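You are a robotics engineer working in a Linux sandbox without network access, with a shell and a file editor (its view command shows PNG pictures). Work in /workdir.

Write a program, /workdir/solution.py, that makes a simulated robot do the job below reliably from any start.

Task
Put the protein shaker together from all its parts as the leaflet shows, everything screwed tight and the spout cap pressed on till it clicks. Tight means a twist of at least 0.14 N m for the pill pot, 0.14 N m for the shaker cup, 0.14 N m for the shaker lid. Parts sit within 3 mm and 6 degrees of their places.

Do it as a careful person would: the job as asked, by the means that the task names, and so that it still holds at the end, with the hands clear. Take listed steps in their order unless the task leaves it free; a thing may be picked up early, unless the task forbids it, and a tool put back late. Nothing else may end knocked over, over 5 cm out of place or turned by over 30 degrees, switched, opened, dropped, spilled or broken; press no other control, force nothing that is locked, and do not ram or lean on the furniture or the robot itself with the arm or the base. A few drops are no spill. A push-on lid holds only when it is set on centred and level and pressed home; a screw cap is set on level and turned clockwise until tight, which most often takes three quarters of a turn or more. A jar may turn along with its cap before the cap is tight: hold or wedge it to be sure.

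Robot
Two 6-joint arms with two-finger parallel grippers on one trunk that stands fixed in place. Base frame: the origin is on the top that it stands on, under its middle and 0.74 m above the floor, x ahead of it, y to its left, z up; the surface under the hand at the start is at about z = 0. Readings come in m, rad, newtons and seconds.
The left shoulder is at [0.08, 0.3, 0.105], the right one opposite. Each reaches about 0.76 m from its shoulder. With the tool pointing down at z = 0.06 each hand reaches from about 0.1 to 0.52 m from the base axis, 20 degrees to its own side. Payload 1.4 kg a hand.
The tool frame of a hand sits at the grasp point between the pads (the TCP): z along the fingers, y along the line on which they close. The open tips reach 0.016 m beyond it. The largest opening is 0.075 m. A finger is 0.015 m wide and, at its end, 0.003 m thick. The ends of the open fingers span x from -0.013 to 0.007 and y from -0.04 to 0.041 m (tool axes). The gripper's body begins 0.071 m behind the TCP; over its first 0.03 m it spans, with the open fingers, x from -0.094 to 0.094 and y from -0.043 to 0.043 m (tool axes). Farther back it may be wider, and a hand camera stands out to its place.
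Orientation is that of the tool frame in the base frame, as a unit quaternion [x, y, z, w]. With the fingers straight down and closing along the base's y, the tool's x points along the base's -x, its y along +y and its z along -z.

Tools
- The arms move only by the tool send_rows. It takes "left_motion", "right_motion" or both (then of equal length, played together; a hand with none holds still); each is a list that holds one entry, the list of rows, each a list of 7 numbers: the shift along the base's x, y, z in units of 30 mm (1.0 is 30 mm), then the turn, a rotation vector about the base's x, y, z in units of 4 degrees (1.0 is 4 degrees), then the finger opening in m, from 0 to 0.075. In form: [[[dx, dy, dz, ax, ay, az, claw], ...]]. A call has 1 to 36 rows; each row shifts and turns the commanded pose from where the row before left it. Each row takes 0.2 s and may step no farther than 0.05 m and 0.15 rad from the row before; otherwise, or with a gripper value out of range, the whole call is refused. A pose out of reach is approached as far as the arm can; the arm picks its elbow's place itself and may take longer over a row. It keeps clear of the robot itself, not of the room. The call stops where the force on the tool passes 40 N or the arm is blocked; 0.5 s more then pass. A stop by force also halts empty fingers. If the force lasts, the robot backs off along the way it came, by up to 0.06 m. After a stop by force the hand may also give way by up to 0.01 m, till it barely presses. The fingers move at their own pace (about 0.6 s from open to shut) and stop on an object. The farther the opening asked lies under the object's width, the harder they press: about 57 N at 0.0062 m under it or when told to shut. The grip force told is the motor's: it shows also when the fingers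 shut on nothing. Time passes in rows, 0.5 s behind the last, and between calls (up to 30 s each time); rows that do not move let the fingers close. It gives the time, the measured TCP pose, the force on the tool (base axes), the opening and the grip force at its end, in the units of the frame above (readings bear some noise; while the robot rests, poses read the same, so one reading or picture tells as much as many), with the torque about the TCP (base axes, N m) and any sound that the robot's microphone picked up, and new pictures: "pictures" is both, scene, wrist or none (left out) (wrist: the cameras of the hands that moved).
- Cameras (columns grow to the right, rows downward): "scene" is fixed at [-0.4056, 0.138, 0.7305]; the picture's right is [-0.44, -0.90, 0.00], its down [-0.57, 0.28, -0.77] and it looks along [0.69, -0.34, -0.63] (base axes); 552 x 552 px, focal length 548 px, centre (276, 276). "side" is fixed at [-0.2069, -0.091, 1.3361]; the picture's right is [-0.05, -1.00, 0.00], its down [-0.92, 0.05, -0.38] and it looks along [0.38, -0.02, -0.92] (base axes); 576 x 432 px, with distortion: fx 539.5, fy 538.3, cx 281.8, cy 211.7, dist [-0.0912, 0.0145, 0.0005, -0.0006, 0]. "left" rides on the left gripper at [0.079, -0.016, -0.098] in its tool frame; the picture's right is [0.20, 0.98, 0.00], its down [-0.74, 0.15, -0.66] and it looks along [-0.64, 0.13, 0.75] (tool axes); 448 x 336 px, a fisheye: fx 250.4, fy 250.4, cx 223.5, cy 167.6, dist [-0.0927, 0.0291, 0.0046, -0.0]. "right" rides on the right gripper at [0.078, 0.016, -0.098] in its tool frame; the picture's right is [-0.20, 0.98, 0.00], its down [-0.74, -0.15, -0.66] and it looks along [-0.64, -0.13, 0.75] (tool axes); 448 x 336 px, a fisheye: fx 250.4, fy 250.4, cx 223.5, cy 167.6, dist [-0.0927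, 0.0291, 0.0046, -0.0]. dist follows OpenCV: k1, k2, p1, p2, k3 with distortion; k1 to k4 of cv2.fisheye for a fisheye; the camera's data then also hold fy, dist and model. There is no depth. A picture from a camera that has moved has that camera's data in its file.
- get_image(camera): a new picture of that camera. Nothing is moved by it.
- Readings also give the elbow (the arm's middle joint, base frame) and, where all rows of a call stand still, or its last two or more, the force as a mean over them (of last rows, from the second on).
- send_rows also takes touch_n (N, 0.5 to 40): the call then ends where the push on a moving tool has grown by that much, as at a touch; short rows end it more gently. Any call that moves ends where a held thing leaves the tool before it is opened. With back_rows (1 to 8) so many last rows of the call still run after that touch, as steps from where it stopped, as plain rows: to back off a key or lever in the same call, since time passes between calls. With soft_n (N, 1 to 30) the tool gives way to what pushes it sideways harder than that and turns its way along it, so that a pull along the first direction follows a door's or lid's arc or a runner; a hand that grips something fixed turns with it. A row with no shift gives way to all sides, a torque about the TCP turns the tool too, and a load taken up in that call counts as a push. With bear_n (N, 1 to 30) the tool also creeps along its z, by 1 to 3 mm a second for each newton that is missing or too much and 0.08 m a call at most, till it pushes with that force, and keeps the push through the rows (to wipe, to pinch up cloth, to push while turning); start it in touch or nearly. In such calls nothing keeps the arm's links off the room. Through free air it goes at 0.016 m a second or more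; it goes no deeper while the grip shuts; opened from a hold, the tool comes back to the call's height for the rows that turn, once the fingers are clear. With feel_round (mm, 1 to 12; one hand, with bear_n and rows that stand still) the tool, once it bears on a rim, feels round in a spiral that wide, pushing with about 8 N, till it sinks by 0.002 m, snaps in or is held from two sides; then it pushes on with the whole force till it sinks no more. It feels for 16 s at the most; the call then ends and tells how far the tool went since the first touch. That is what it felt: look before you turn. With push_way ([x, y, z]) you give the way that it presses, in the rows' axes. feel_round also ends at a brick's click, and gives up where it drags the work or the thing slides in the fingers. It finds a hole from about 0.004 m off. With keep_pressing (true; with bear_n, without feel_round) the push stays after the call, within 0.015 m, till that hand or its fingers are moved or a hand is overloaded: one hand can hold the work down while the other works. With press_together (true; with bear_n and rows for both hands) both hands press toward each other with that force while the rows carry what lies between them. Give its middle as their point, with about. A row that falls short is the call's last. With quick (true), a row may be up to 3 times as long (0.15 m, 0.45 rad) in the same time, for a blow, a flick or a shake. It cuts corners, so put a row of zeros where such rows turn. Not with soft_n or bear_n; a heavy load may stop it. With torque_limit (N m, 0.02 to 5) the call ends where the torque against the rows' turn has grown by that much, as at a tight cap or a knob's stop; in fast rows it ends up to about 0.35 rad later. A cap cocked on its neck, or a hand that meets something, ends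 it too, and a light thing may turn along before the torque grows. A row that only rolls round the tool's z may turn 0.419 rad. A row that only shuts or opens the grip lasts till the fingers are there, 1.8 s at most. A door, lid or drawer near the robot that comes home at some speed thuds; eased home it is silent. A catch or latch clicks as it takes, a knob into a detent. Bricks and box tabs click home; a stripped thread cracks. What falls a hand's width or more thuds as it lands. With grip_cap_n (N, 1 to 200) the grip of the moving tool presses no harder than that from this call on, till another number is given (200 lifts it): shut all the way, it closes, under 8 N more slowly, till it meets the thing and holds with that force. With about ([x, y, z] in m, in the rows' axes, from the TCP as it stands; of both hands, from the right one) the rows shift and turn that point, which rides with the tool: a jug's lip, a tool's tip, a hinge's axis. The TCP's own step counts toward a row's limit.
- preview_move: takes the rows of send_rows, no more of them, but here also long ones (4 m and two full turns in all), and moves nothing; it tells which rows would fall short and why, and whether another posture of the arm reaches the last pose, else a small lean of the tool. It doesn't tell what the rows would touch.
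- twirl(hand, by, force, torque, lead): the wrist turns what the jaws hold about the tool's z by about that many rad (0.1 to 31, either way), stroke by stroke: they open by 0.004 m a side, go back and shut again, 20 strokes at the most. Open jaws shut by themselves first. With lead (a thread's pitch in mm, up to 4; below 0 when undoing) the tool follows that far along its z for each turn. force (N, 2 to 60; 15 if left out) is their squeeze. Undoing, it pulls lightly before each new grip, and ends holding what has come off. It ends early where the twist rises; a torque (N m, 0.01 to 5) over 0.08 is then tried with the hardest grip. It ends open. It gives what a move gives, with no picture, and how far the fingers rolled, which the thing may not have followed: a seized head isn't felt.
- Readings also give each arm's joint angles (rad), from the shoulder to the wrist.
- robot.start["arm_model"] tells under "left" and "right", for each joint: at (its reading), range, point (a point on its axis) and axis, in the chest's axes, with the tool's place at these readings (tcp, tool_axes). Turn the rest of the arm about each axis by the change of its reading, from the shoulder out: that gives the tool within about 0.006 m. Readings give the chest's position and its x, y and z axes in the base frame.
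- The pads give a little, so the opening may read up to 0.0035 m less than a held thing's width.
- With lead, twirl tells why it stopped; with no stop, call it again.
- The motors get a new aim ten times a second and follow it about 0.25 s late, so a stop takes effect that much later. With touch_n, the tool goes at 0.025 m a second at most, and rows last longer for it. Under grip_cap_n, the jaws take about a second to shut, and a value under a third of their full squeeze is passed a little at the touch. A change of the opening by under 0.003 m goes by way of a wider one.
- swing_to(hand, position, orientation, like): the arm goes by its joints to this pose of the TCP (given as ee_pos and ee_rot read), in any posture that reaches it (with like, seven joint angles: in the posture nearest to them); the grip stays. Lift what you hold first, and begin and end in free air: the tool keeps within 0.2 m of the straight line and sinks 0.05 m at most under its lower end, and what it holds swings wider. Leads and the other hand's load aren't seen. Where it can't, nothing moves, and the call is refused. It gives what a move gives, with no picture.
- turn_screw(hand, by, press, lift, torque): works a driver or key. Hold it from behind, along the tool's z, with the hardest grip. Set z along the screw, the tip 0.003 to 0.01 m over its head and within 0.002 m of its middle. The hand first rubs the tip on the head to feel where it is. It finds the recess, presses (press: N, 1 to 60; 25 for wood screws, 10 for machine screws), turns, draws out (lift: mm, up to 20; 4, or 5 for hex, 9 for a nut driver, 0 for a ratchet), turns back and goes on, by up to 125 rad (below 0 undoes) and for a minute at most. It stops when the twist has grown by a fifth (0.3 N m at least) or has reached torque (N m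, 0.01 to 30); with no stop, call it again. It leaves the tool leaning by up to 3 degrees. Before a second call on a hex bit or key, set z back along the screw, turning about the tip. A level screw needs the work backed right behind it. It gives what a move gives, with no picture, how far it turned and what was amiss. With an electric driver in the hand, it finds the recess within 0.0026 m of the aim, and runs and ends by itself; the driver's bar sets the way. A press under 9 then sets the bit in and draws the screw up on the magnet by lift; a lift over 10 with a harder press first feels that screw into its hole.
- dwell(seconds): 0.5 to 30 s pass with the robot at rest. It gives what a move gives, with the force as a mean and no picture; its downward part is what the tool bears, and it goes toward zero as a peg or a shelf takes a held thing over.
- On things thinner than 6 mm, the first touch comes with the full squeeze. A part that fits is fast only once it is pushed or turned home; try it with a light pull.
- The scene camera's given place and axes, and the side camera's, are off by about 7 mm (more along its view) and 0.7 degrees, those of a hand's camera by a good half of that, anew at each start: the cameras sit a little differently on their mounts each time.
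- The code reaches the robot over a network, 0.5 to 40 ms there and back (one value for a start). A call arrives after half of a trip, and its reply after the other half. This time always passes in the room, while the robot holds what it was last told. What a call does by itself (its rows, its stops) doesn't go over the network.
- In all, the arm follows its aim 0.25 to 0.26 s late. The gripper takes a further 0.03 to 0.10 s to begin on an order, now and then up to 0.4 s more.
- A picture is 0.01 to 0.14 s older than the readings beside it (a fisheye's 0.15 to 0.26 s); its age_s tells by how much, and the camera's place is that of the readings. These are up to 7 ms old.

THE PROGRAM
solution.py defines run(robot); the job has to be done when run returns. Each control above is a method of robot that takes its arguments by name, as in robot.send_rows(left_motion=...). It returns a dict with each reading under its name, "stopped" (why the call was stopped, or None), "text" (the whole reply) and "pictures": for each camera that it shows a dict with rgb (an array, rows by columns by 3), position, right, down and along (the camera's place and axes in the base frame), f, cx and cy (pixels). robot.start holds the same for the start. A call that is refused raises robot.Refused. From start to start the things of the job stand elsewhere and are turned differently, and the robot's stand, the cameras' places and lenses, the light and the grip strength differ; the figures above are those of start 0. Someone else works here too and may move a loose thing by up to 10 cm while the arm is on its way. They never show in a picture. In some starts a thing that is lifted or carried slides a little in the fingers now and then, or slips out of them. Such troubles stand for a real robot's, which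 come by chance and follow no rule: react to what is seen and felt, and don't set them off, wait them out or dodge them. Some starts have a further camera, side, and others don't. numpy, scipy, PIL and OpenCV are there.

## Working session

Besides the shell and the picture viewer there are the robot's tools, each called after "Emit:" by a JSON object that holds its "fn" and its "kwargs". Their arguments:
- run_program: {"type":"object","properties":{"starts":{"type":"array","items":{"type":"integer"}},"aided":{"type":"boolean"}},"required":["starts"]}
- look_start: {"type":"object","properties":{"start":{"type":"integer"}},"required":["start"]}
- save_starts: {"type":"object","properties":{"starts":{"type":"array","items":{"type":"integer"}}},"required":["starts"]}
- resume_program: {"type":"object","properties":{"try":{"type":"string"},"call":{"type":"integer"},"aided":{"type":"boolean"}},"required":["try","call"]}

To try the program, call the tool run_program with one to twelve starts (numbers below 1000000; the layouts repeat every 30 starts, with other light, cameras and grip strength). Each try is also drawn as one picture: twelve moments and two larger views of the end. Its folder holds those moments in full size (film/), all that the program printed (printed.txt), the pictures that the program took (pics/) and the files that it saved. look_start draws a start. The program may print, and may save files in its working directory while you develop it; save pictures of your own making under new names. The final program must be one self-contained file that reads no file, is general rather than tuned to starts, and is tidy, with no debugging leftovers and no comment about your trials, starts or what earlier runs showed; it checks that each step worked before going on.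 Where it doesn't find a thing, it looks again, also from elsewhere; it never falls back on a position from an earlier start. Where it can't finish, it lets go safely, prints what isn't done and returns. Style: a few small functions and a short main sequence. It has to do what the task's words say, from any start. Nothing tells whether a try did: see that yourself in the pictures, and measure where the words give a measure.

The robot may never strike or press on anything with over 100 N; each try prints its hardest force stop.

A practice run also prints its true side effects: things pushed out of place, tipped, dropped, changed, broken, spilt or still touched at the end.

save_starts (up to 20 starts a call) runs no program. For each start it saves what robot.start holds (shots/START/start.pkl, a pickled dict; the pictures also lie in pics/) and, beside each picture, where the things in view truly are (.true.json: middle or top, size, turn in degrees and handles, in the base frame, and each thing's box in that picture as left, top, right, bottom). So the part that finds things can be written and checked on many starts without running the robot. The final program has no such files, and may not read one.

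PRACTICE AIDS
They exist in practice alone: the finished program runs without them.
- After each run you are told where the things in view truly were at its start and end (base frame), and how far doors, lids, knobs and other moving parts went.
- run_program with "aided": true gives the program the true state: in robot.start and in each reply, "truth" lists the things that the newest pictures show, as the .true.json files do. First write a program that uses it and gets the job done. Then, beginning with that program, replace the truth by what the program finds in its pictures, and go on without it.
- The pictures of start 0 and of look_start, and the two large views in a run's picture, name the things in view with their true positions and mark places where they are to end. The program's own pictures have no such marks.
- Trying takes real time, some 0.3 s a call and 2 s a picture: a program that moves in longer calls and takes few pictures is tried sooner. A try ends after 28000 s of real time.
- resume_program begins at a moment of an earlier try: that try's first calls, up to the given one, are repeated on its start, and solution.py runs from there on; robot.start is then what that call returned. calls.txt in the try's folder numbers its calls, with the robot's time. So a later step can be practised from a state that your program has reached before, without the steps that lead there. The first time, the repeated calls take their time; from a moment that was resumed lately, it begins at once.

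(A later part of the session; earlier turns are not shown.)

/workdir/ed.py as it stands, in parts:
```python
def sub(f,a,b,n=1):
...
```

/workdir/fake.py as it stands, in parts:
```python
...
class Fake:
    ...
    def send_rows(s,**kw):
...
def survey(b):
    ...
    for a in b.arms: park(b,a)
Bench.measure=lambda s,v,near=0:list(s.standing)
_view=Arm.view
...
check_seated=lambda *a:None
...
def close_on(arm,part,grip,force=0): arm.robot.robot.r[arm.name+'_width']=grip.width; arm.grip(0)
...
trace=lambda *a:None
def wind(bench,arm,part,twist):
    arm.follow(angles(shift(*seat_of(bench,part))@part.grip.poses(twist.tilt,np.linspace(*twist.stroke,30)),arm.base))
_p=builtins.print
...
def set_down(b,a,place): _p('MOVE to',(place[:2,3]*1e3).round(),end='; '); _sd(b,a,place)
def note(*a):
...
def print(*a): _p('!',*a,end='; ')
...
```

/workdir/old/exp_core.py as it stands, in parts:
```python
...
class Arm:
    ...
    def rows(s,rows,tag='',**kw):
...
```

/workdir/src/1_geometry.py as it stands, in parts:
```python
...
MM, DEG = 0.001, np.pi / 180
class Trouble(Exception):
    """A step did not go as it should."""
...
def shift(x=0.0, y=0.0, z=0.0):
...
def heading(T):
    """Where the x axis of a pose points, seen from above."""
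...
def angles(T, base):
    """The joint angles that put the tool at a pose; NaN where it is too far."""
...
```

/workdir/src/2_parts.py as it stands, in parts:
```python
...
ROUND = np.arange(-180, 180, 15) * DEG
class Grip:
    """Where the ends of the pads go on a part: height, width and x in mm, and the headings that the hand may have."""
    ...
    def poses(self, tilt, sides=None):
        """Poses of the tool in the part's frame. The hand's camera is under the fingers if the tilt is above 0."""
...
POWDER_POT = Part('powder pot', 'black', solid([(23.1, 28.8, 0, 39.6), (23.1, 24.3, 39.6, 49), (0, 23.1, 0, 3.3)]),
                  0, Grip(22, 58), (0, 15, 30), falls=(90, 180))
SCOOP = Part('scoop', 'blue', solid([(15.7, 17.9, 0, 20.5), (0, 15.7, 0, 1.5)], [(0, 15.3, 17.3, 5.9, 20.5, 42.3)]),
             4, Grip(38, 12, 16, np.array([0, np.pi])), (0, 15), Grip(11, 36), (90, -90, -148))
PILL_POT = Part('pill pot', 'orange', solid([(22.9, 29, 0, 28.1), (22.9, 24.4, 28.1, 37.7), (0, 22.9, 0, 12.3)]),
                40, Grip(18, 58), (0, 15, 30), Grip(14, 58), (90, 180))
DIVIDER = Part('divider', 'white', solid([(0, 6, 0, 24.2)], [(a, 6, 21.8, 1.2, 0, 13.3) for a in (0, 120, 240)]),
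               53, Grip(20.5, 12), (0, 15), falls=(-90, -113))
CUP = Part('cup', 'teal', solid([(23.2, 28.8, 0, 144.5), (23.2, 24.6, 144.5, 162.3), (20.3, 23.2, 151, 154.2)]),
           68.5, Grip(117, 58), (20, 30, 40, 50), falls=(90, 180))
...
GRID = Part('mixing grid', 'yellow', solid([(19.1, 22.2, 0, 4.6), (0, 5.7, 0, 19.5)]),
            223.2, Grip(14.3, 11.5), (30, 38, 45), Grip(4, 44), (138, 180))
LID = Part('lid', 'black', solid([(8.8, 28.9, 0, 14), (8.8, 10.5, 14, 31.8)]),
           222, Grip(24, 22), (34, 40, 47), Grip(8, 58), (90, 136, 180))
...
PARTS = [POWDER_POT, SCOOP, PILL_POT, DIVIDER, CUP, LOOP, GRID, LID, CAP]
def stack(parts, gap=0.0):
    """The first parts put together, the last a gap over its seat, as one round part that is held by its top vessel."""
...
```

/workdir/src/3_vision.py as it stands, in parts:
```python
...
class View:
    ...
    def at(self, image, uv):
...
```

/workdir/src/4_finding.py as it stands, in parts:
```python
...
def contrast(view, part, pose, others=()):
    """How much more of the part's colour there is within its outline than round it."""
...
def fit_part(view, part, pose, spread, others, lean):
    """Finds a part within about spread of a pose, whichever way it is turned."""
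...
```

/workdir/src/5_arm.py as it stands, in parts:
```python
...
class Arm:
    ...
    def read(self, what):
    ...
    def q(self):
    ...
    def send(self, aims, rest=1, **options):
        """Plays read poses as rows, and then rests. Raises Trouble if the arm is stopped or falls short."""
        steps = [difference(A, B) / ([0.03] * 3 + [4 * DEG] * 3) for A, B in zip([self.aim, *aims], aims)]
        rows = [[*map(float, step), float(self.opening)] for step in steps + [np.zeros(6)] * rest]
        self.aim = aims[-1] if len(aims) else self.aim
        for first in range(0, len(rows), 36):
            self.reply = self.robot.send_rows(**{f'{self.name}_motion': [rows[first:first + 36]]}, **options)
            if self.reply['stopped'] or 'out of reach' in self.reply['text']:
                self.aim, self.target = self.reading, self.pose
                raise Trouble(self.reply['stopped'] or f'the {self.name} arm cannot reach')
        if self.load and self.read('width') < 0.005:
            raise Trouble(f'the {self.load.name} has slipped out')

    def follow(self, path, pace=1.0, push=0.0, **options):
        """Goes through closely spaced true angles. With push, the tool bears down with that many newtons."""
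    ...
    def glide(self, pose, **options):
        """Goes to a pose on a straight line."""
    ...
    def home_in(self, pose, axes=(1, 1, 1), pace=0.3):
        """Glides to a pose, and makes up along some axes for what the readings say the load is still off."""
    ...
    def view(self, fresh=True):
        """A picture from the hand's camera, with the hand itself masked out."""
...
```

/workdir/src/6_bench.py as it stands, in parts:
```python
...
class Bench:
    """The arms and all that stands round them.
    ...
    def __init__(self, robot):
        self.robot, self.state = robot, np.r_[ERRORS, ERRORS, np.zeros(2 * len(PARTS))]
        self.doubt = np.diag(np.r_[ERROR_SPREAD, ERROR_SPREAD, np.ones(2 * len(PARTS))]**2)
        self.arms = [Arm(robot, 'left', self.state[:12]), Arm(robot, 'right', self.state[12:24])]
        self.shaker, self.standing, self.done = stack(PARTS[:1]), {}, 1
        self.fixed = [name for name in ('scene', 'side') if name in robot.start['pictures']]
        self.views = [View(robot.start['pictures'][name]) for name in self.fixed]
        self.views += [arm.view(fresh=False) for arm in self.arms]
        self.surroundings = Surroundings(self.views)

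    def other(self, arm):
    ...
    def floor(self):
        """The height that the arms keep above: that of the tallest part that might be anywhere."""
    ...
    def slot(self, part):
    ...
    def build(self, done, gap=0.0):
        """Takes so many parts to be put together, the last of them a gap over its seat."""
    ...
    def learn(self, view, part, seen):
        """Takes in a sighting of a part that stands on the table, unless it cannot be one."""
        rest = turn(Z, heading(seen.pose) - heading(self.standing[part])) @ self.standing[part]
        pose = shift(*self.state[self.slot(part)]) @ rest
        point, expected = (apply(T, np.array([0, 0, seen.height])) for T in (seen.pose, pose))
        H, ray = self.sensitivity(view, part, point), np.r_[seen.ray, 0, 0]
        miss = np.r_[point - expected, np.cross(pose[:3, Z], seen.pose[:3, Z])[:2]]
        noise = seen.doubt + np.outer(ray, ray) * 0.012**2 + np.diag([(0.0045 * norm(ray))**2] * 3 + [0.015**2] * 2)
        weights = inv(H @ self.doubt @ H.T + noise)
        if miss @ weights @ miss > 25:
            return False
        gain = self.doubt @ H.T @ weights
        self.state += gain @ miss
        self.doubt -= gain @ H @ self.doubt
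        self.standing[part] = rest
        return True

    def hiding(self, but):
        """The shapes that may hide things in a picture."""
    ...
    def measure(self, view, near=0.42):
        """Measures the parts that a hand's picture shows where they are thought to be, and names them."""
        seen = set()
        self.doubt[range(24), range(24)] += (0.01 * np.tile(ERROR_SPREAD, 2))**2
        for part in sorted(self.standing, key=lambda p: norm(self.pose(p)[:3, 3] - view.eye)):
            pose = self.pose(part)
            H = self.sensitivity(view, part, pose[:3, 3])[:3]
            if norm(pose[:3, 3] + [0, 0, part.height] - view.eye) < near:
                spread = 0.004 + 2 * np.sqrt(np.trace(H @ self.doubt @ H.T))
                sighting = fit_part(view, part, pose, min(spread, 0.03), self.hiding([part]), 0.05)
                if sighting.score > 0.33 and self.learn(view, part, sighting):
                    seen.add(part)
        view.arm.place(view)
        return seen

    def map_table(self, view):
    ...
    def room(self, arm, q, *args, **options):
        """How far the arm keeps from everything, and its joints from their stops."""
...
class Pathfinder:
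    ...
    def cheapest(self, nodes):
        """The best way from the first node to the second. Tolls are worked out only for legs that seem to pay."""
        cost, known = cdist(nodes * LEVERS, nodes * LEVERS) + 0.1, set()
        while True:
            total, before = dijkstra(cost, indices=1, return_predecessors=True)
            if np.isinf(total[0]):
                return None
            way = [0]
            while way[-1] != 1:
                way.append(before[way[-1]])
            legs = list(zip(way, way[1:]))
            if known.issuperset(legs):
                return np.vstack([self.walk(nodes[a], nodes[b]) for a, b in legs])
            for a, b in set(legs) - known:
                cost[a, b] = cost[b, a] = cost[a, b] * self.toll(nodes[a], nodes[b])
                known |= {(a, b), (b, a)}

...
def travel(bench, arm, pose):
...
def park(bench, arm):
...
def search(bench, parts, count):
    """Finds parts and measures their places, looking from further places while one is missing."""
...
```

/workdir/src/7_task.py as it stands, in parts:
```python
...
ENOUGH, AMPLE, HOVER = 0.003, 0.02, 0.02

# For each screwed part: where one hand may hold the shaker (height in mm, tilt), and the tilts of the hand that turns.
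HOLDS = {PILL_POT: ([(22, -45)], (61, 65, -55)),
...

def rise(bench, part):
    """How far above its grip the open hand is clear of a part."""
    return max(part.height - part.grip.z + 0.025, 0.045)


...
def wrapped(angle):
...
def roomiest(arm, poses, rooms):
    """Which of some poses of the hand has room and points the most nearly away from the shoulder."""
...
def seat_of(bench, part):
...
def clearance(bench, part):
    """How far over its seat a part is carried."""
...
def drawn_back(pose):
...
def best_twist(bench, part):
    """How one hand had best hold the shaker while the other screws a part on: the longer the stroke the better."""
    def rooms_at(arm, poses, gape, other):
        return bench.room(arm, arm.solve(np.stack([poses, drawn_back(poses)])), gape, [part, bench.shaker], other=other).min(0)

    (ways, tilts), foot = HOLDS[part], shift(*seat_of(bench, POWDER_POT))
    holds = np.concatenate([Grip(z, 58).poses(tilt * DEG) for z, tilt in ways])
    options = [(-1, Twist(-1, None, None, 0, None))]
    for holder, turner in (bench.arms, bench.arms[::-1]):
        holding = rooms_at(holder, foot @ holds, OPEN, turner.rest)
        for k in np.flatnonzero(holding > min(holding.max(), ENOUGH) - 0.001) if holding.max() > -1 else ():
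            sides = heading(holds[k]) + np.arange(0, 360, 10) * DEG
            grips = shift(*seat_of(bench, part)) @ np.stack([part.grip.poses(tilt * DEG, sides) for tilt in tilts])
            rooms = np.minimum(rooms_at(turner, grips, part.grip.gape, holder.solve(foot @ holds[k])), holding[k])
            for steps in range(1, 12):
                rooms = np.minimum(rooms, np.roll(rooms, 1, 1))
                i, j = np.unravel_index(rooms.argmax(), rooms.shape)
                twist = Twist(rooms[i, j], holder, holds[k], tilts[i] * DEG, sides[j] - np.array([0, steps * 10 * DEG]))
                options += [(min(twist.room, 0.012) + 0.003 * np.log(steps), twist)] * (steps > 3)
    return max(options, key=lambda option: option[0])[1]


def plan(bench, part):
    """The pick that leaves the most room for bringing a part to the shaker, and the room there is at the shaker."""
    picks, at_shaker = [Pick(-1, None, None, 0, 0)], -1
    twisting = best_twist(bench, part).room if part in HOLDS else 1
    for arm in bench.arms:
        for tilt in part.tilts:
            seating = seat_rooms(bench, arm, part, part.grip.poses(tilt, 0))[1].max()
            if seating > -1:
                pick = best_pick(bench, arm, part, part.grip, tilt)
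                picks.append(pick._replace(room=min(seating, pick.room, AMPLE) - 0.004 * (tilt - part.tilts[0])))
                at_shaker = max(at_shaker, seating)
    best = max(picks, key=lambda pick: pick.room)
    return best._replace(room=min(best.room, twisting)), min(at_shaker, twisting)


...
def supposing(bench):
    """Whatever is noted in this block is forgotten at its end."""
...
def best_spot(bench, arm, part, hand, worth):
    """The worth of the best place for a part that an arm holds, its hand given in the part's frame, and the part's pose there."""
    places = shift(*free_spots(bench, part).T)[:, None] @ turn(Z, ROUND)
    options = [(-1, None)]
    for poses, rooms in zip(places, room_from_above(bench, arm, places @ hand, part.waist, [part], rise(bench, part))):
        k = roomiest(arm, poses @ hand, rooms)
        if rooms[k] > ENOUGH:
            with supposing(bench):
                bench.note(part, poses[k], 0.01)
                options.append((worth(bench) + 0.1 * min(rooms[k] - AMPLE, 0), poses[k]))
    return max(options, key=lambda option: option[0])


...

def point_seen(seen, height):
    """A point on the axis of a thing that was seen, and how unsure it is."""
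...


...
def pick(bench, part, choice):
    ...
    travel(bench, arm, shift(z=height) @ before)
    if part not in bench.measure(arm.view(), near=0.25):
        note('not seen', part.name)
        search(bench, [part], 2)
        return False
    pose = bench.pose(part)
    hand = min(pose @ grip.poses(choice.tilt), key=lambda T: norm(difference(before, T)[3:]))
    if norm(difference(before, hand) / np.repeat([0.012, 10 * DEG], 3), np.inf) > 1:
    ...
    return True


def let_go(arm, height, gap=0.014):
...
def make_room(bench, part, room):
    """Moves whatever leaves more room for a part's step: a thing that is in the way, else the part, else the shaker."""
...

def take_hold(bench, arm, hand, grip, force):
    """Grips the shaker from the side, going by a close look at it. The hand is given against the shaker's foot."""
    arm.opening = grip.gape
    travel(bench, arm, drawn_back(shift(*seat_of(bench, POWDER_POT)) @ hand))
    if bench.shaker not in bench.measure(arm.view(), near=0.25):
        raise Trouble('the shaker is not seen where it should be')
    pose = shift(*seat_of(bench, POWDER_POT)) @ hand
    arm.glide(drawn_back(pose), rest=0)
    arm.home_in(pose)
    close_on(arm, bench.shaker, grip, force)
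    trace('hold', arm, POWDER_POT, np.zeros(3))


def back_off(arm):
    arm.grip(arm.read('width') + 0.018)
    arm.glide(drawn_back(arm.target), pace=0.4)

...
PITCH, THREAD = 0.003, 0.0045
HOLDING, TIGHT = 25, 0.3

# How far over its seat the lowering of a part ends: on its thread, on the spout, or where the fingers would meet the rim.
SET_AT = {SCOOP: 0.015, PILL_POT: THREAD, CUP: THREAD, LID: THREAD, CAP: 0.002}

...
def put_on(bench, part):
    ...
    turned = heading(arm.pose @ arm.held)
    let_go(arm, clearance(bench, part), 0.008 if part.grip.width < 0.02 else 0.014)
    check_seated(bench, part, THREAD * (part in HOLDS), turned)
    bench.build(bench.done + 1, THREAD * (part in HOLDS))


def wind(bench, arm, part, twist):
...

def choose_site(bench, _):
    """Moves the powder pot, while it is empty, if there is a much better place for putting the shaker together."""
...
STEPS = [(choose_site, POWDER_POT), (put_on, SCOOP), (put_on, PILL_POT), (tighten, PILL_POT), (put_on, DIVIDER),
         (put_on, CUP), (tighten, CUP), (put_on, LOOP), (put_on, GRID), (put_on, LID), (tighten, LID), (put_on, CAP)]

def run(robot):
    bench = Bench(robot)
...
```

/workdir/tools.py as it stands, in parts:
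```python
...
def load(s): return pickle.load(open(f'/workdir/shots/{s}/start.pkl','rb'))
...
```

```bash
cd /workdir
python3 - <<'E'
from ed import sub
sub('2_parts.py',"4, Grip(38, 12, 16, np.array([0, np.pi])), (0, 15), Grip(11, 36)","4, Grip(42, 12, 12.5, np.array([np.pi])), (0, -12, 8), Grip(11, 36)")
sub('5_arm.py',"""            self.reply = self.robot.send_rows(**{f'{self.name}_motion': [rows[first:first + 36]]}, **options)
""","""            try:
                self.reply = self.robot.send_rows(**{f'{self.name}_motion': [rows[first:first + 36]]}, **options)
            except self.robot.Refused as refusal:
                self.reply = {**self.robot.dwell(seconds=0.5), 'stopped': str(refusal)}
""")
sub('6_bench.py',"self.shaker, self.standing, self.done = stack(PARTS[:1]), {}, 1","self.shaker, self.standing, self.done, self.turned = stack(PARTS[:1]), {}, 1, 0.0")
sub('6_bench.py',"""        \"\"\"Takes in a sighting of a part that stands on the table, unless it cannot be one.\"\"\"""",
"""        \"\"\"Takes in a sighting of a part on the table. Gives what is left of the miss, or None if it cannot be one.\"\"\"""")
sub('6_bench.py',"""> 25:
            return False""","""> 25:
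            return None""")
sub('6_bench.py',"""        self.standing[part] = rest
        return True
""","""        self.standing[part] = rest
        left = (noise @ weights @ miss)[:3]
        return left - seen.ray * (left @ seen.ray) / (seen.ray @ seen.ray)
""")
sub('6_bench.py',"""where they are thought to be, and names them.\"\"\"
        seen = set()""","""where they are thought to be. Gives what learn gave for each.\"\"\"
        seen = {}""")
sub('6_bench.py',"""                sighting = fit_part(view, part, pose, min(spread, 0.03), self.hiding([part]), 0.05)
                if sighting.score > 0.33 and self.learn(view, part, sighting):
                    seen.add(part)
        view.arm.place(view)
        return seen
""","""                others = self.hiding([part])
                sighting = fit_part(view, part, pose, min(spread, 0.03), others, 0.05)
                if sighting.score + 0.25 * contrast(view, part, sighting.pose, others) * (sighting.score > 0.2) > 0.35:
                    seen[part] = self.learn(view, part, sighting)
        view.arm.place(view)
        return {part: left for part, left in seen.items() if left is not None}
""")
s=open('src/7_task.py').read()
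a=s.index("# For each screwed part"); b=s.index("def rise(")
s=s[:a]+'''# For each screwed part: where one hand may hold the shaker (height in mm, tilt), the other's grip on the part, and its tilts.
HOLDS = {PILL_POT: ([(22, -40)], Grip(37.5, 49), (62, 70, -45, -55)),
         CUP: ([(54, -57)], Grip(132, 58), (30, 45, 60)),
         LID: ([(95, 75), (112, 85), (100, -65)], LID.grip, (35, 47, 60))}


'''+s[b:]
a=s.index("def take_hold("); b=s.index("def back_off(")
s=s[:a]+'''def take_hold(bench, arm, hand, grip, force):
    """Grips the shaker from the side, going by a close look at it. The hand is given against the shaker's foot."""
    arm.opening = grip.gape
    travel(bench, arm, drawn_back(shift(*seat_of(bench, POWDER_POT)) @ hand))
    pose = look_at(bench, arm, bench.shaker)
    if pose is None:
        raise Trouble('the shaker is not seen where it should be')
    pose = shift(*pose[:3, 3]) @ hand
    arm.glide(drawn_back(pose), rest=0)
    arm.home_in(pose)
    arm.grip(0, 6)
    close_on(arm, bench.shaker, grip, force)
    trace('hold', arm, POWDER_POT, np.zeros(3))


'''+s[b:]
a=s.index("def wind("); b=s.index("def choose_site(")
s=s[:a]+'''def stroke(arm, grip, seat, twist, turned):
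    """Turns the load of a hand clockwise and down its thread till the twist rises, and tells how far it went."""
    first, last = twist.stroke
    sides = np.linspace(first, last, 30)
    path = shift(z=on_thread(turned + first - sides)) @ seat @ grip.poses(twist.tilt, sides)
    arm.glide(path[0], push=3, rest=0)
    try:
        arm.follow(angles(path, arm.base), push=3, pace=0.5, torque_limit=TIGHT)
    except Trouble as stop:
        if 'torque' not in str(stop):
            raise
    arm.glide(arm.target, rest=0)
    return wrapped(first - heading(arm.pose))


def on_thread(turned):
    """How far over its seat a screwed part is after so much turning."""
    return np.maximum(THREAD - PITCH * turned / (2 * np.pi), 0)


def wind(bench, arm, part, twist):
    """Turns a part stroke by stroke till, twice running, the twist rises as soon as a stroke begins."""
    grip, first, stalls = HOLDS[part][1], twist.stroke[0], 0
    seat = shift(*(arm.target @ inv(grip.poses(twist.tilt, first)))[:3, 3] - [0, 0, on_thread(bench.turned)])
    while bench.turned < 1000 * DEG:
        gone = stroke(arm, grip, seat, twist, bench.turned)
        trace(f'stroke {np.degrees(gone):.0f} of {np.degrees(bench.turned):.0f}', arm, part, np.zeros(3))
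        bench.turned, stalls = bench.turned + gone, (stalls + 1) * (gone < 20 * DEG)
        if stalls == (2 if bench.turned > 400 * DEG else 4):
            return
        arm.grip(grip.width + 0.012)
        back = shift(z=on_thread(bench.turned)) @ seat @ grip.poses(twist.tilt, np.linspace(first - gone, first, 30))
        arm.follow(angles(back, arm.base))
        close_on(arm, part, grip)
    raise Trouble(f'the {part.name} does not get tight')


def tighten(bench, part):
    """Screws a part that is set on its thread tight, while the other hand holds the shaker."""
    twist, grip = best_twist(bench, part), HOLDS[part][1]
    if twist.room < 0:
        make_room(bench, part, lambda b: best_twist(b, part).room)
        return tighten(bench, part)
    holder, turner = twist.holder, bench.other(twist.holder)
    note('twist', holder.name, twist.room * 1e3, np.degrees([heading(twist.hold), twist.tilt, *twist.stroke]))
    park(bench, turner)
    take_hold(bench, holder, twist.hold, POWDER_POT.grip, HOLDING)
    take_hold(bench, turner, shift(z=part.seat + on_thread(bench.turned)) @ grip.poses(twist.tilt, twist.stroke[0]), grip, 200)
    wind(bench, turner, part, twist)
    for arm in (turner, holder):
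        back_off(arm)
    if bench.turned < 400 * DEG:
        with supposing(bench):
            bench.build(bench.done - 1)
            check_seated(bench, part, 0)
    bench.build(bench.done)


'''+s[b:]
a=s.index("def run(robot)")
s=s[:a]+'''def free_hand(bench, arm):
    """Puts down what a hand still carries, or draws it back from what it is at."""
    if arm.load:
        try:
            arm.grip(0)
        except Trouble:
            arm.load = None
    if arm.load:
        with suppress(Trouble):
            arm.glide(shift(z=HOVER) @ arm.pose, pace=0.3)
        _, place = best_spot(bench, arm, arm.load, inv(arm.held), lambda b: 0)
        if place is None:
            raise Trouble(f'there is no place to put the {arm.load.name} down')
        set_down(bench, arm, place)
    elif bench.room(arm, arm.q[None], arm.read('width'))[0] < 0.005:
        with suppress(Trouble):
            back_off(arm)


def recover(bench):
    """Frees the hands and finds the shaker again, and whatever has been lost."""
    for arm in sorted(bench.arms, key=lambda arm: -arm.pose[Z, 3]):
        free_hand(bench, arm)
    search(bench, [bench.shaker] + [part for part in PARTS[bench.done:] if part not in bench.standing], 2)


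def carry_out(bench, step, part):
    """Does a step, with some fresh attempts if it goes wrong. Tells whether it is done."""
    for attempt in range(4):
        try:
            if attempt:
                recover(bench)
            step(bench, part)
            return True
        except Trouble as trouble:
            print(f'{part.name}: {trouble}')
    return False


def run(robot):
    bench = Bench(robot)
    survey(bench)
    for step, part in STEPS:
        note('==', step.__name__, part.name)
        if not carry_out(bench, step, part):
            break
    for arm in bench.arms:
        free_hand(bench, arm)
        park(bench, arm)
'''
open('src/7_task.py','w').write(s)
sub('7_task.py',"""    (ways, tilts), foot = HOLDS[part], shift(*seat_of(bench, POWDER_POT))
    holds = np.concatenate([Grip(z, 58).poses(tilt * DEG) for z, tilt in ways])""","""    (ways, grip, tilts), foot = HOLDS[part], shift(*seat_of(bench, POWDER_POT))
    holds = np.concatenate([Grip(z, 58).poses(tilt * DEG) @ shift(z=-0.004) for z, tilt in ways])""")
sub('7_task.py',"np.stack([part.grip.poses(tilt * DEG, sides) for tilt in tilts])","np.stack([grip.poses(tilt * DEG, sides) for tilt in tilts])")
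sub('7_task.py',"rooms_at(turner, grips, part.grip.gape, holder","rooms_at(turner, grips, grip.width + 0.012, holder")
sub('7_task.py',"""        k = roomiest(arm, poses @ hand, rooms)
        if rooms[k] > ENOUGH:
            with supposing(bench):
                bench.note(part, poses[k], 0.01)
                options.append((worth(bench) + 0.1 * min(rooms[k] - AMPLE, 0), poses[k]))
""","""        for k in (roomiest(arm, poses @ hand, rooms) + np.array([0] if part.round else [0, -6, 6])) % len(ROUND):
            if rooms[k] > ENOUGH:
                with supposing(bench):
                    bench.note(part, poses[k], 0.01)
                    options.append((worth(bench) + 0.1 * min(rooms[k] - AMPLE, 0), poses[k]))
""")
sub('7_task.py',"0.004 * (tilt - part.tilts[0])","0.004 * abs(tilt - part.tilts[0])")
sub('7_task.py',"""def point_seen(""","""def look_at(bench, arm, part):
    \"\"\"The pose of a part on the table as an arm has to aim at it, by a close look; None if it is not seen there.\"\"\"
    bench.doubt[bench.slot(part), bench.slot(part)] += 0.002**2
    left = bench.measure(arm.view(), near=0.25).get(part)
    note('look', arm.name, part.name, None if left is None else left * 1e3)
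    return None if left is None else shift(*left) @ bench.pose(part)


def point_seen(""")
sub('7_task.py',"""    if part not in bench.measure(arm.view(), near=0.25):
        note('not seen', part.name)
        search(bench, [part], 2)
        return False
    pose = bench.pose(part)
""","""    pose = look_at(bench, arm, part)
    if pose is None:
        search(bench, [part], 2)
        return False
""")
sub('7_task.py',"on its thread, on the spout, or where the fingers would meet the rim.\nSET_AT = {SCOOP: 0.015,","on its thread, on the spout, or just short of the floor.\nSET_AT = {SCOOP: 0.001,")
sub('7_task.py',"let_go(arm, clearance(bench, part), 0.008 if part.grip.width < 0.02 else 0.014)","let_go(arm, clearance(bench, part), {SCOOP: 0.005, DIVIDER: 0.008, GRID: 0.008}.get(part, 0.014))")
sub('7_task.py',"""    bench.build(bench.done + 1, THREAD * (part in HOLDS))
""","""    bench.build(bench.done + 1, THREAD * (part in HOLDS))
    bench.turned = 0.0
""")
s=open('fake.py').read()
s=s.replace("Bench.measure=lambda s,v,near=0:list(s.standing)","Bench.measure=lambda s,v,near=0:{p:np.zeros(3) for p in s.standing}")
s=s.replace("@part.grip.poses(twist.tilt,np.linspace(*twist.stroke,30)),arm.base))","@HOLDS[part][1].poses(twist.tilt,np.linspace(*twist.stroke,30)),arm.base)); bench.turned=9\ndef recover(b): raise RuntimeError('gave up')")
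open('fake.py','w').write(s)
E
./build.sh src/dev.py && time ./dry.sh 3 9 4 17 0 12
```

```text
start 3: shake r0 20; MOVE to [225.  70.]; scoop l-12 13; pill  r0 14; <l 14 t70 s40> divid l15 19; cup l30 15; <l 15 t60 s60> carry r38 19; mixin l38 19; lid l47 15; <l 19 t60 s70> spout r40 20; calls 194 cpu 43
start 4: shake r0 28; MOVE to [365.  35.]; scoop r0 23; MOVE to [ 155. -175.]; scoop r-12 16; pill  l0 12; <r 12 t70 s50> divid r15 19; cup r30 12; <r 12 t45 s80> carry r38 19; mixin l38 19; lid r47 19; <l 21 t60 s90> spout l40 20; calls 203 cpu 39
start 0: shake r0 22; MOVE to [295.  35.]; scoop l0 9; pill  l0 11; <r 11 t62 s40> divid r15 19; cup r30 14; <r 14 t45 s80> carry r38 19; mixin l38 19; lid r40 18; <l 18 t60 s90> spout l40 20; calls 193 cpu 33
start 9: shake l0 19; MOVE to [ 190. -105.]; shake r0 47; MOVE to [ 295. -105.]; scoop l45 12; MOVE to [120.  70.]; scoop r0 20; pill  l30 11; <l 11 t62 s40> divid r0 20; cup l50 18; <l 18 t60 s80> carry r38 19; mixin r38 19; lid r40 17; <l 17 t60 s70> spout r40 20; calls 219 cpu 54
start 17: shake l0 28; MOVE to [295. 245.]; scoop l0 20; pill  l0 12; <l 12 t70 s40> divid l0 20; cup l30 18; <l 18 t60 s60> carry l38 19; mixin l38 19; lid l40 16; <l 16 t60 s50> spout l40 20; calls 192 cpu 35
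start 12: shake l0 19; MOVE to [ 190. -105.]; scoop r0 20; pill  r15 11; <r 11 t62 s40> divid r0 20; shake r0 30; MOVE to [155.  -0.]; ! cup: there is no room to put the cup on; # 90 
RuntimeError: gave up
calls 90 cpu 54
real	2m25.090s
user	4m16.678s
sys	0m2.073s
```

Emit:
{"fn": "run_program", "kwargs": {"starts": [33,94,47,30,39,50], "aided": true}}

```text
start 33: the program ran to its end; ended at 1058 s after 629 calls; force stops 0; side effects: none; picture: runs/029_start33/film.png
truly, at the start (base frame, m): powder pot middle [0.156, -0.126, 0.025], turned -71.0 degrees; powder scoop middle [0.247, -0.016, 0.022], turned -120.0 degrees; pill divider middle [0.456, 0.009, 0.012], turned -87.0 degrees; carry loop middle [0.341, -0.406, 0.004], turned -135.0 degrees; mixing grid middle [0.238, -0.12, 0.01], turned 101.0 degrees; pill pot middle [0.352, -0.302, 0.019], turned -179.0 degrees; shaker cup middle [0.368, -0.067, 0.081], turned -130.0 degrees; shaker lid middle [0.178, -0.28, 0.016], turned -109.0 degrees; spout cap middle [0.371, -0.228, 0.01], turned -161.0 degrees; leaflet middle [0.628, -0.21, 0.133], turned -90.0 degrees; blue day pod middle [0.408, -0.625, 0.014], turned -84.0 degrees; green day pod middle [0.326, -0.625, 0.014], turned -93.0 degrees; red day pod middle [0.244, -0.625, 0.014], turned -86.0 degrees; orange day pod middle [0.49, -0.66, 0.014], turned -95.0 degrees; pink day pod middle [0.408, -0.695, 0.014], turned -87.0 degrees; purple day pod middle [0.326, -0.695, 0.014], turned -92.0 degrees
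truly, at the end (base frame, m): powder pot middle [0.298, 0.076, 0.025], turned 26.0 degrees; carry loop middle [0.299, 0.063, 0.218], turned -90.0 degrees; mixing grid middle [0.299, 0.076, 0.234], turned 101.0 degrees; pill pot middle [0.298, 0.076, 0.059], turned 41.0 degrees; shaker cup middle [0.298, 0.076, 0.151], turned 51.0 degrees; shaker lid middle [0.298, 0.076, 0.244], turned -77.0 degrees; spout cap middle [0.371, -0.228, 0.01], turned -161.0 degrees; red day pod middle [0.244, -0.625, 0.014], turned -86.0 degrees; green day pod middle [0.326, -0.625, 0.014], turned -93.0 degrees; blue day pod middle [0.408, -0.625, 0.014], turned -84.0 degrees; leaflet middle [0.628, -0.21, 0.133], turned -90.0 degrees
#581 PRINT lid: the shaker is not seen where it should be
#597 PRINT lid: the shaker is not seen where it should be
#612 PRINT lid: the shaker is not seen where it should be
#628 PRINT lid: the shaker is not seen where it should be
calls 630 cpu 110

start 94: the program ran to its end; ended at 2195 s after 733 calls; force stops 0; side effects: none; picture: runs/029_start94/film.png
truly, at the start (base frame, m): powder pot middle [0.359, -0.123, 0.025], turned -166.0 degrees; powder scoop middle [0.441, -0.208, 0.022], turned 38.0 degrees; pill divider middle [0.087, -0.089, 0.012], turned 60.0 degrees; carry loop middle [0.513, -0.154, 0.004], turned -172.0 degrees; mixing grid middle [0.276, -0.175, 0.01], turned -145.0 degrees; pill pot middle [0.292, -0.041, 0.019], turned 173.0 degrees; shaker cup middle [0.252, -0.427, 0.081], turned -76.0 degrees; shaker lid middle [0.405, -0.288, 0.016], turned -116.0 degrees; spout cap middle [0.185, -0.096, 0.01], turned 129.0 degrees; red day pod middle [0.544, -0.482, 0.014], turned -41.0 degrees;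 green day pod middle [0.602, -0.424, 0.014], turned -48.0 degrees; blue day pod middle [0.66, -0.366, 0.014], turned -39.0 degrees; leaflet middle [0.522, 0.083, 0.133], turned -45.0 degrees; yellow day pod middle [0.593, -0.531, 0.014], turned -43.0 degrees; purple day pod middle [0.651, -0.473, 0.014], turned -47.0 degrees; pink day pod middle [0.709, -0.415, 0.014], turned -42.0 degrees
truly, at the end (base frame, m): powder pot middle [0.374, -0.001, 0.025], turned 157.0 degrees; powder scoop middle [0.374, -0.002, 0.026], turned 22.0 degrees; pill divider middle [0.087, -0.089, 0.012], turned 60.0 degrees; carry loop middle [0.513, -0.154, 0.004], turned -172.0 degrees; mixing grid middle [0.276, -0.175, 0.01], turned -145.0 degrees; pill pot middle [0.292, -0.041, 0.019], turned 173.0 degrees; shaker cup middle [0.252, -0.427, 0.081], turned -76.0 degrees; shaker lid middle [0.405, -0.288, 0.016], turned -116.0 degrees; spout cap middle [0.185, -0.096, 0.01], turned 129.0 degrees; leaflet middle [0.522, 0.083, 0.133], turned -45.0 degrees; red day pod middle [0.544, -0.482, 0.014], turned -41.0 degrees
#134 PRINT scoop: the scoop does not sit right
#425 PRINT scoop: the scoop cannot be fetched
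#712 PRINT scoop: the scoop cannot be fetched
#730 PRINT scoop: the fingers missed the scoop
calls 734 cpu 578

start 47: the program ran to its end; ended at 666 s after 324 calls; force stops 0; side effects: none; picture: runs/029_start47/film.png
truly, at the start (base frame, m): powder pot middle [0.256, 0.309, 0.025], turned 6.0 degrees; powder scoop middle [0.206, 0.152, 0.022], turned 54.0 degrees; pill divider middle [0.467, 0.242, 0.012], turned 100.0 degrees; carry loop middle [0.148, 0.015, 0.004], turned 165.0 degrees; mixing grid middle [0.433, 0.314, 0.01], turned 85.0 degrees; pill pot middle [0.293, 0.515, 0.019], turned 97.0 degrees; shaker cup middle [0.391, 0.178, 0.081], turned 142.0 degrees; shaker lid middle [0.295, 0.13, 0.016], turned -35.0 degrees; spout cap middle [0.345, 0.003, 0.01], turned 88.0 degrees; pink day pod middle [0.408, -0.295, 0.014], turned -87.0 degrees; blue day pod middle [0.408, -0.225, 0.014], turned -84.0 degrees; purple day pod middle [0.326, -0.295, 0.014], turned -92.0 degrees; orange day pod middle [0.49, -0.26, 0.014], turned -95.0 degrees; green day pod middle [0.326, -0.225, 0.014], turned -93.0 degrees; yellow day pod middle [0.244, -0.295, 0.014], turned -88.0 degrees; red day pod middle [0.244, -0.225, 0.014], turned -86.0 degrees
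truly, at the end (base frame, m): powder pot middle [0.403, 0.065, 0.025], turned -33.0 degrees; pill divider middle [0.467, 0.242, 0.012], turned 100.0 degrees; carry loop middle [0.148, 0.015, 0.004], turned 165.0 degrees; mixing grid middle [0.433, 0.314, 0.01], turned 85.0 degrees; pill pot middle [0.403, 0.065, 0.059], turned -108.0 degrees; shaker cup middle [0.391, 0.178, 0.081], turned 142.0 degrees; shaker lid middle [0.295, 0.13, 0.016], turned -35.0 degrees; spout cap middle [0.345, 0.003, 0.01], turned 88.0 degrees; yellow day pod middle [0.244, -0.295, 0.014], turned -88.0 degrees; purple day pod middle [0.326, -0.295, 0.014], turned -92.0 degrees; red day pod middle [0.244, -0.225, 0.014], turned -86.0 degrees; pill caddy middle [0.288, -0.5, 0.009], turned -90.0 degrees; green day pod middle [0.326, -0.225, 0.014], turned -93.0 degrees; caddy handle middle [0.414, -0.5, 0.032], turned -90.0 degrees; pink day pod middle [0.408, -0.295, 0.014], turned -87.0 degrees; blue day pod middle [0.408, -0.225, 0.014], turned -84.0 degrees
#283 PRINT divider: there is no room to put the divider on
#298 PRINT divider: there is no room to put the divider on
#312 PRINT divider: there is no room to put the divider on
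#324 PRINT divider: there is no room to put the divider on
calls 325 cpu 168

start 30: the program ran to its end; ended at 1167 s after 719 calls; force stops 0; side effects: none; picture: runs/029_start30/film.png
truly, at the start (base frame, m): powder pot middle [0.306, -0.023, 0.025], turned 176.0 degrees; powder scoop middle [0.09, 0.122, 0.022], turned 77.0 degrees; pill divider middle [0.113, -0.162, 0.012], turned -63.0 degrees; carry loop middle [0.449, -0.112, 0.004], turned -62.0 degrees; mixing grid middle [0.276, -0.129, 0.01], turned -45.0 degrees; pill pot middle [0.14, -0.072, 0.019], turned -137.0 degrees; shaker cup middle [0.544, -0.204, 0.081], turned 151.0 degrees; shaker lid middle [0.363, -0.274, 0.016], turned -121.0 degrees; spout cap middle [0.225, -0.217, 0.01], turned 156.0 degrees; red day pod middle [0.508, -0.446, 0.014], turned -41.0 degrees; green day pod middle [0.566, -0.388, 0.014], turned -48.0 degrees; blue day pod middle [0.624, -0.33, 0.014], turned -39.0 degrees; leaflet middle [0.475, 0.112, 0.133], turned -48.0 degrees; yellow day pod middle [0.558, -0.496, 0.014], turned -43.0 degrees; purple day pod middle [0.616, -0.438, 0.014], turned -47.0 degrees; pink day pod middle [0.674, -0.38, 0.014], turned -42.0 degrees
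truly, at the end (base frame, m): powder pot middle [0.331, 0.037, 0.025], turned -89.0 degrees; carry loop middle [0.328, 0.024, 0.218], turned -105.0 degrees; mixing grid middle [0.331, 0.037, 0.234], turned -29.0 degrees; pill pot middle [0.331, 0.037, 0.059], turned -8.0 degrees; shaker cup middle [0.331, 0.037, 0.151], turned 4.0 degrees; shaker lid middle [0.331, 0.037, 0.244], turned -77.0 degrees; spout cap middle [0.225, -0.217, 0.01], turned 156.0 degrees; red day pod middle [0.508, -0.446, 0.014], turned -41.0 degrees; leaflet middle [0.475, 0.112, 0.133], turned -48.0 degrees; green day pod middle [0.566, -0.388, 0.014], turned -48.0 degrees; yellow day pod middle [0.558, -0.496, 0.014], turned -43.0 degrees
#43 PRINT powder pot: stopped in row 9 (right hand): the held thing left the tool; the commanded pose is now the measured one
#672 PRINT lid: the shaker is not seen where it should be
#687 PRINT lid: the shaker is not seen where it should be
#702 PRINT lid: the shaker is not seen where it should be
#718 PRINT lid: the shaker is not seen where it should be
calls 720 cpu 138

start 39: the program ran to its end; ended at 347 s after 103 calls; force stops 0; side effects: none; picture: runs/029_start39/film.png
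truly, at the start (base frame, m): powder pot middle [0.268, 0.112, 0.025], turned -103.0 degrees; powder scoop middle [0.545, 0.167, 0.022], turned -17.0 degrees; pill divider middle [0.48, -0.154, 0.012], turned -50.0 degrees; carry loop middle [0.435, -0.001, 0.004], turned -98.0 degrees; mixing grid middle [0.332, -0.217, 0.01], turned 4.0 degrees; pill pot middle [0.379, 0.106, 0.019], turned -136.0 degrees; shaker cup middle [0.549, 0.009, 0.081], turned -78.0 degrees; shaker lid middle [0.241, 0.022, 0.016], turned -15.0 degrees; spout cap middle [0.4, -0.109, 0.01], turned -163.0 degrees; leaflet middle [0.353, 0.337, 0.133], turned -2.0 degrees
truly, at the end (base frame, m): powder pot middle [0.262, -0.182, 0.025], turned 166.0 degrees; powder scoop middle [0.545, 0.167, 0.022], turned -17.0 degrees; pill divider middle [0.48, -0.154, 0.012], turned -50.0 degrees; carry loop middle [0.435, -0.001, 0.004], turned -98.0 degrees; mixing grid middle [0.332, -0.217, 0.01], turned 4.0 degrees; pill pot middle [0.379, 0.106, 0.019], turned -136.0 degrees; shaker cup middle [0.549, 0.009, 0.081], turned -78.0 degrees; shaker lid middle [0.241, 0.022, 0.016], turned -15.0 degrees; spout cap middle [0.4, -0.109, 0.01], turned -163.0 degrees; leaflet middle [0.353, 0.337, 0.133], turned -2.0 degrees
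#64 PRINT scoop: there is no room to put the scoop on
#78 PRINT scoop: there is no room to put the scoop on
#91 PRINT scoop: there is no room to put the scoop on
#103 PRINT scoop: there is no room to put the scoop on
calls 104 cpu 175

start 50: the program ran to its end; ended at 472 s after 195 calls; force stops 0; side effects: none; picture: runs/029_start50/film.png
truly, at the start (base frame, m): powder pot middle [0.25, -0.037, 0.025], turned -156.0 degrees; powder scoop middle [0.13, -0.096, 0.022], turned -138.0 degrees; pill divider middle [0.329, -0.079, 0.012], turned -174.0 degrees; carry loop middle [0.431, -0.409, 0.004], turned 95.0 degrees; mixing grid middle [0.176, -0.197, 0.01], turned -37.0 degrees; pill pot middle [0.29, -0.157, 0.019], turned 168.0 degrees; shaker cup middle [0.361, -0.239, 0.081], turned -88.0 degrees; shaker lid middle [0.247, -0.308, 0.016], turned -174.0 degrees; spout cap middle [0.501, -0.238, 0.01], turned -45.0 degrees; leaflet middle [0.477, 0.049, 0.133], turned -47.0 degrees; green day pod middle [0.602, -0.494, 0.014], turned -48.0 degrees; red day pod middle [0.544, -0.552, 0.014], turned -41.0 degrees; blue day pod middle [0.66, -0.436, 0.014], turned -39.0 degrees; purple day pod middle [0.651, -0.544, 0.014], turned -47.0 degrees; orange day pod middle [0.742, -0.403, 0.014], turned -50.0 degrees; yellow day pod middle [0.593, -0.602, 0.014], turned -43.0 degrees
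truly, at the end (base frame, m): powder pot middle [0.153, 0.065, 0.025], turned -158.0 degrees; pill divider middle [0.329, -0.079, 0.012], turned -174.0 degrees; carry loop middle [0.431, -0.409, 0.004], turned 95.0 degrees; mixing grid middle [0.176, -0.197, 0.01], turned -37.0 degrees; pill pot middle [0.153, 0.065, 0.064], turned -102.0 degrees; shaker cup middle [0.361, -0.239, 0.081], turned -88.0 degrees; shaker lid middle [0.247, -0.308, 0.016], turned -174.0 degrees; spout cap middle [0.501, -0.238, 0.01], turned -45.0 degrees; leaflet middle [0.477, 0.049, 0.133], turned -47.0 degrees
#133 PRINT pill pot: the left arm cannot reach
#154 PRINT pill pot: the left arm cannot reach
#173 PRINT pill pot: the left arm cannot reach
#193 PRINT pill pot: the left arm cannot reach
calls 196 cpu 114
```

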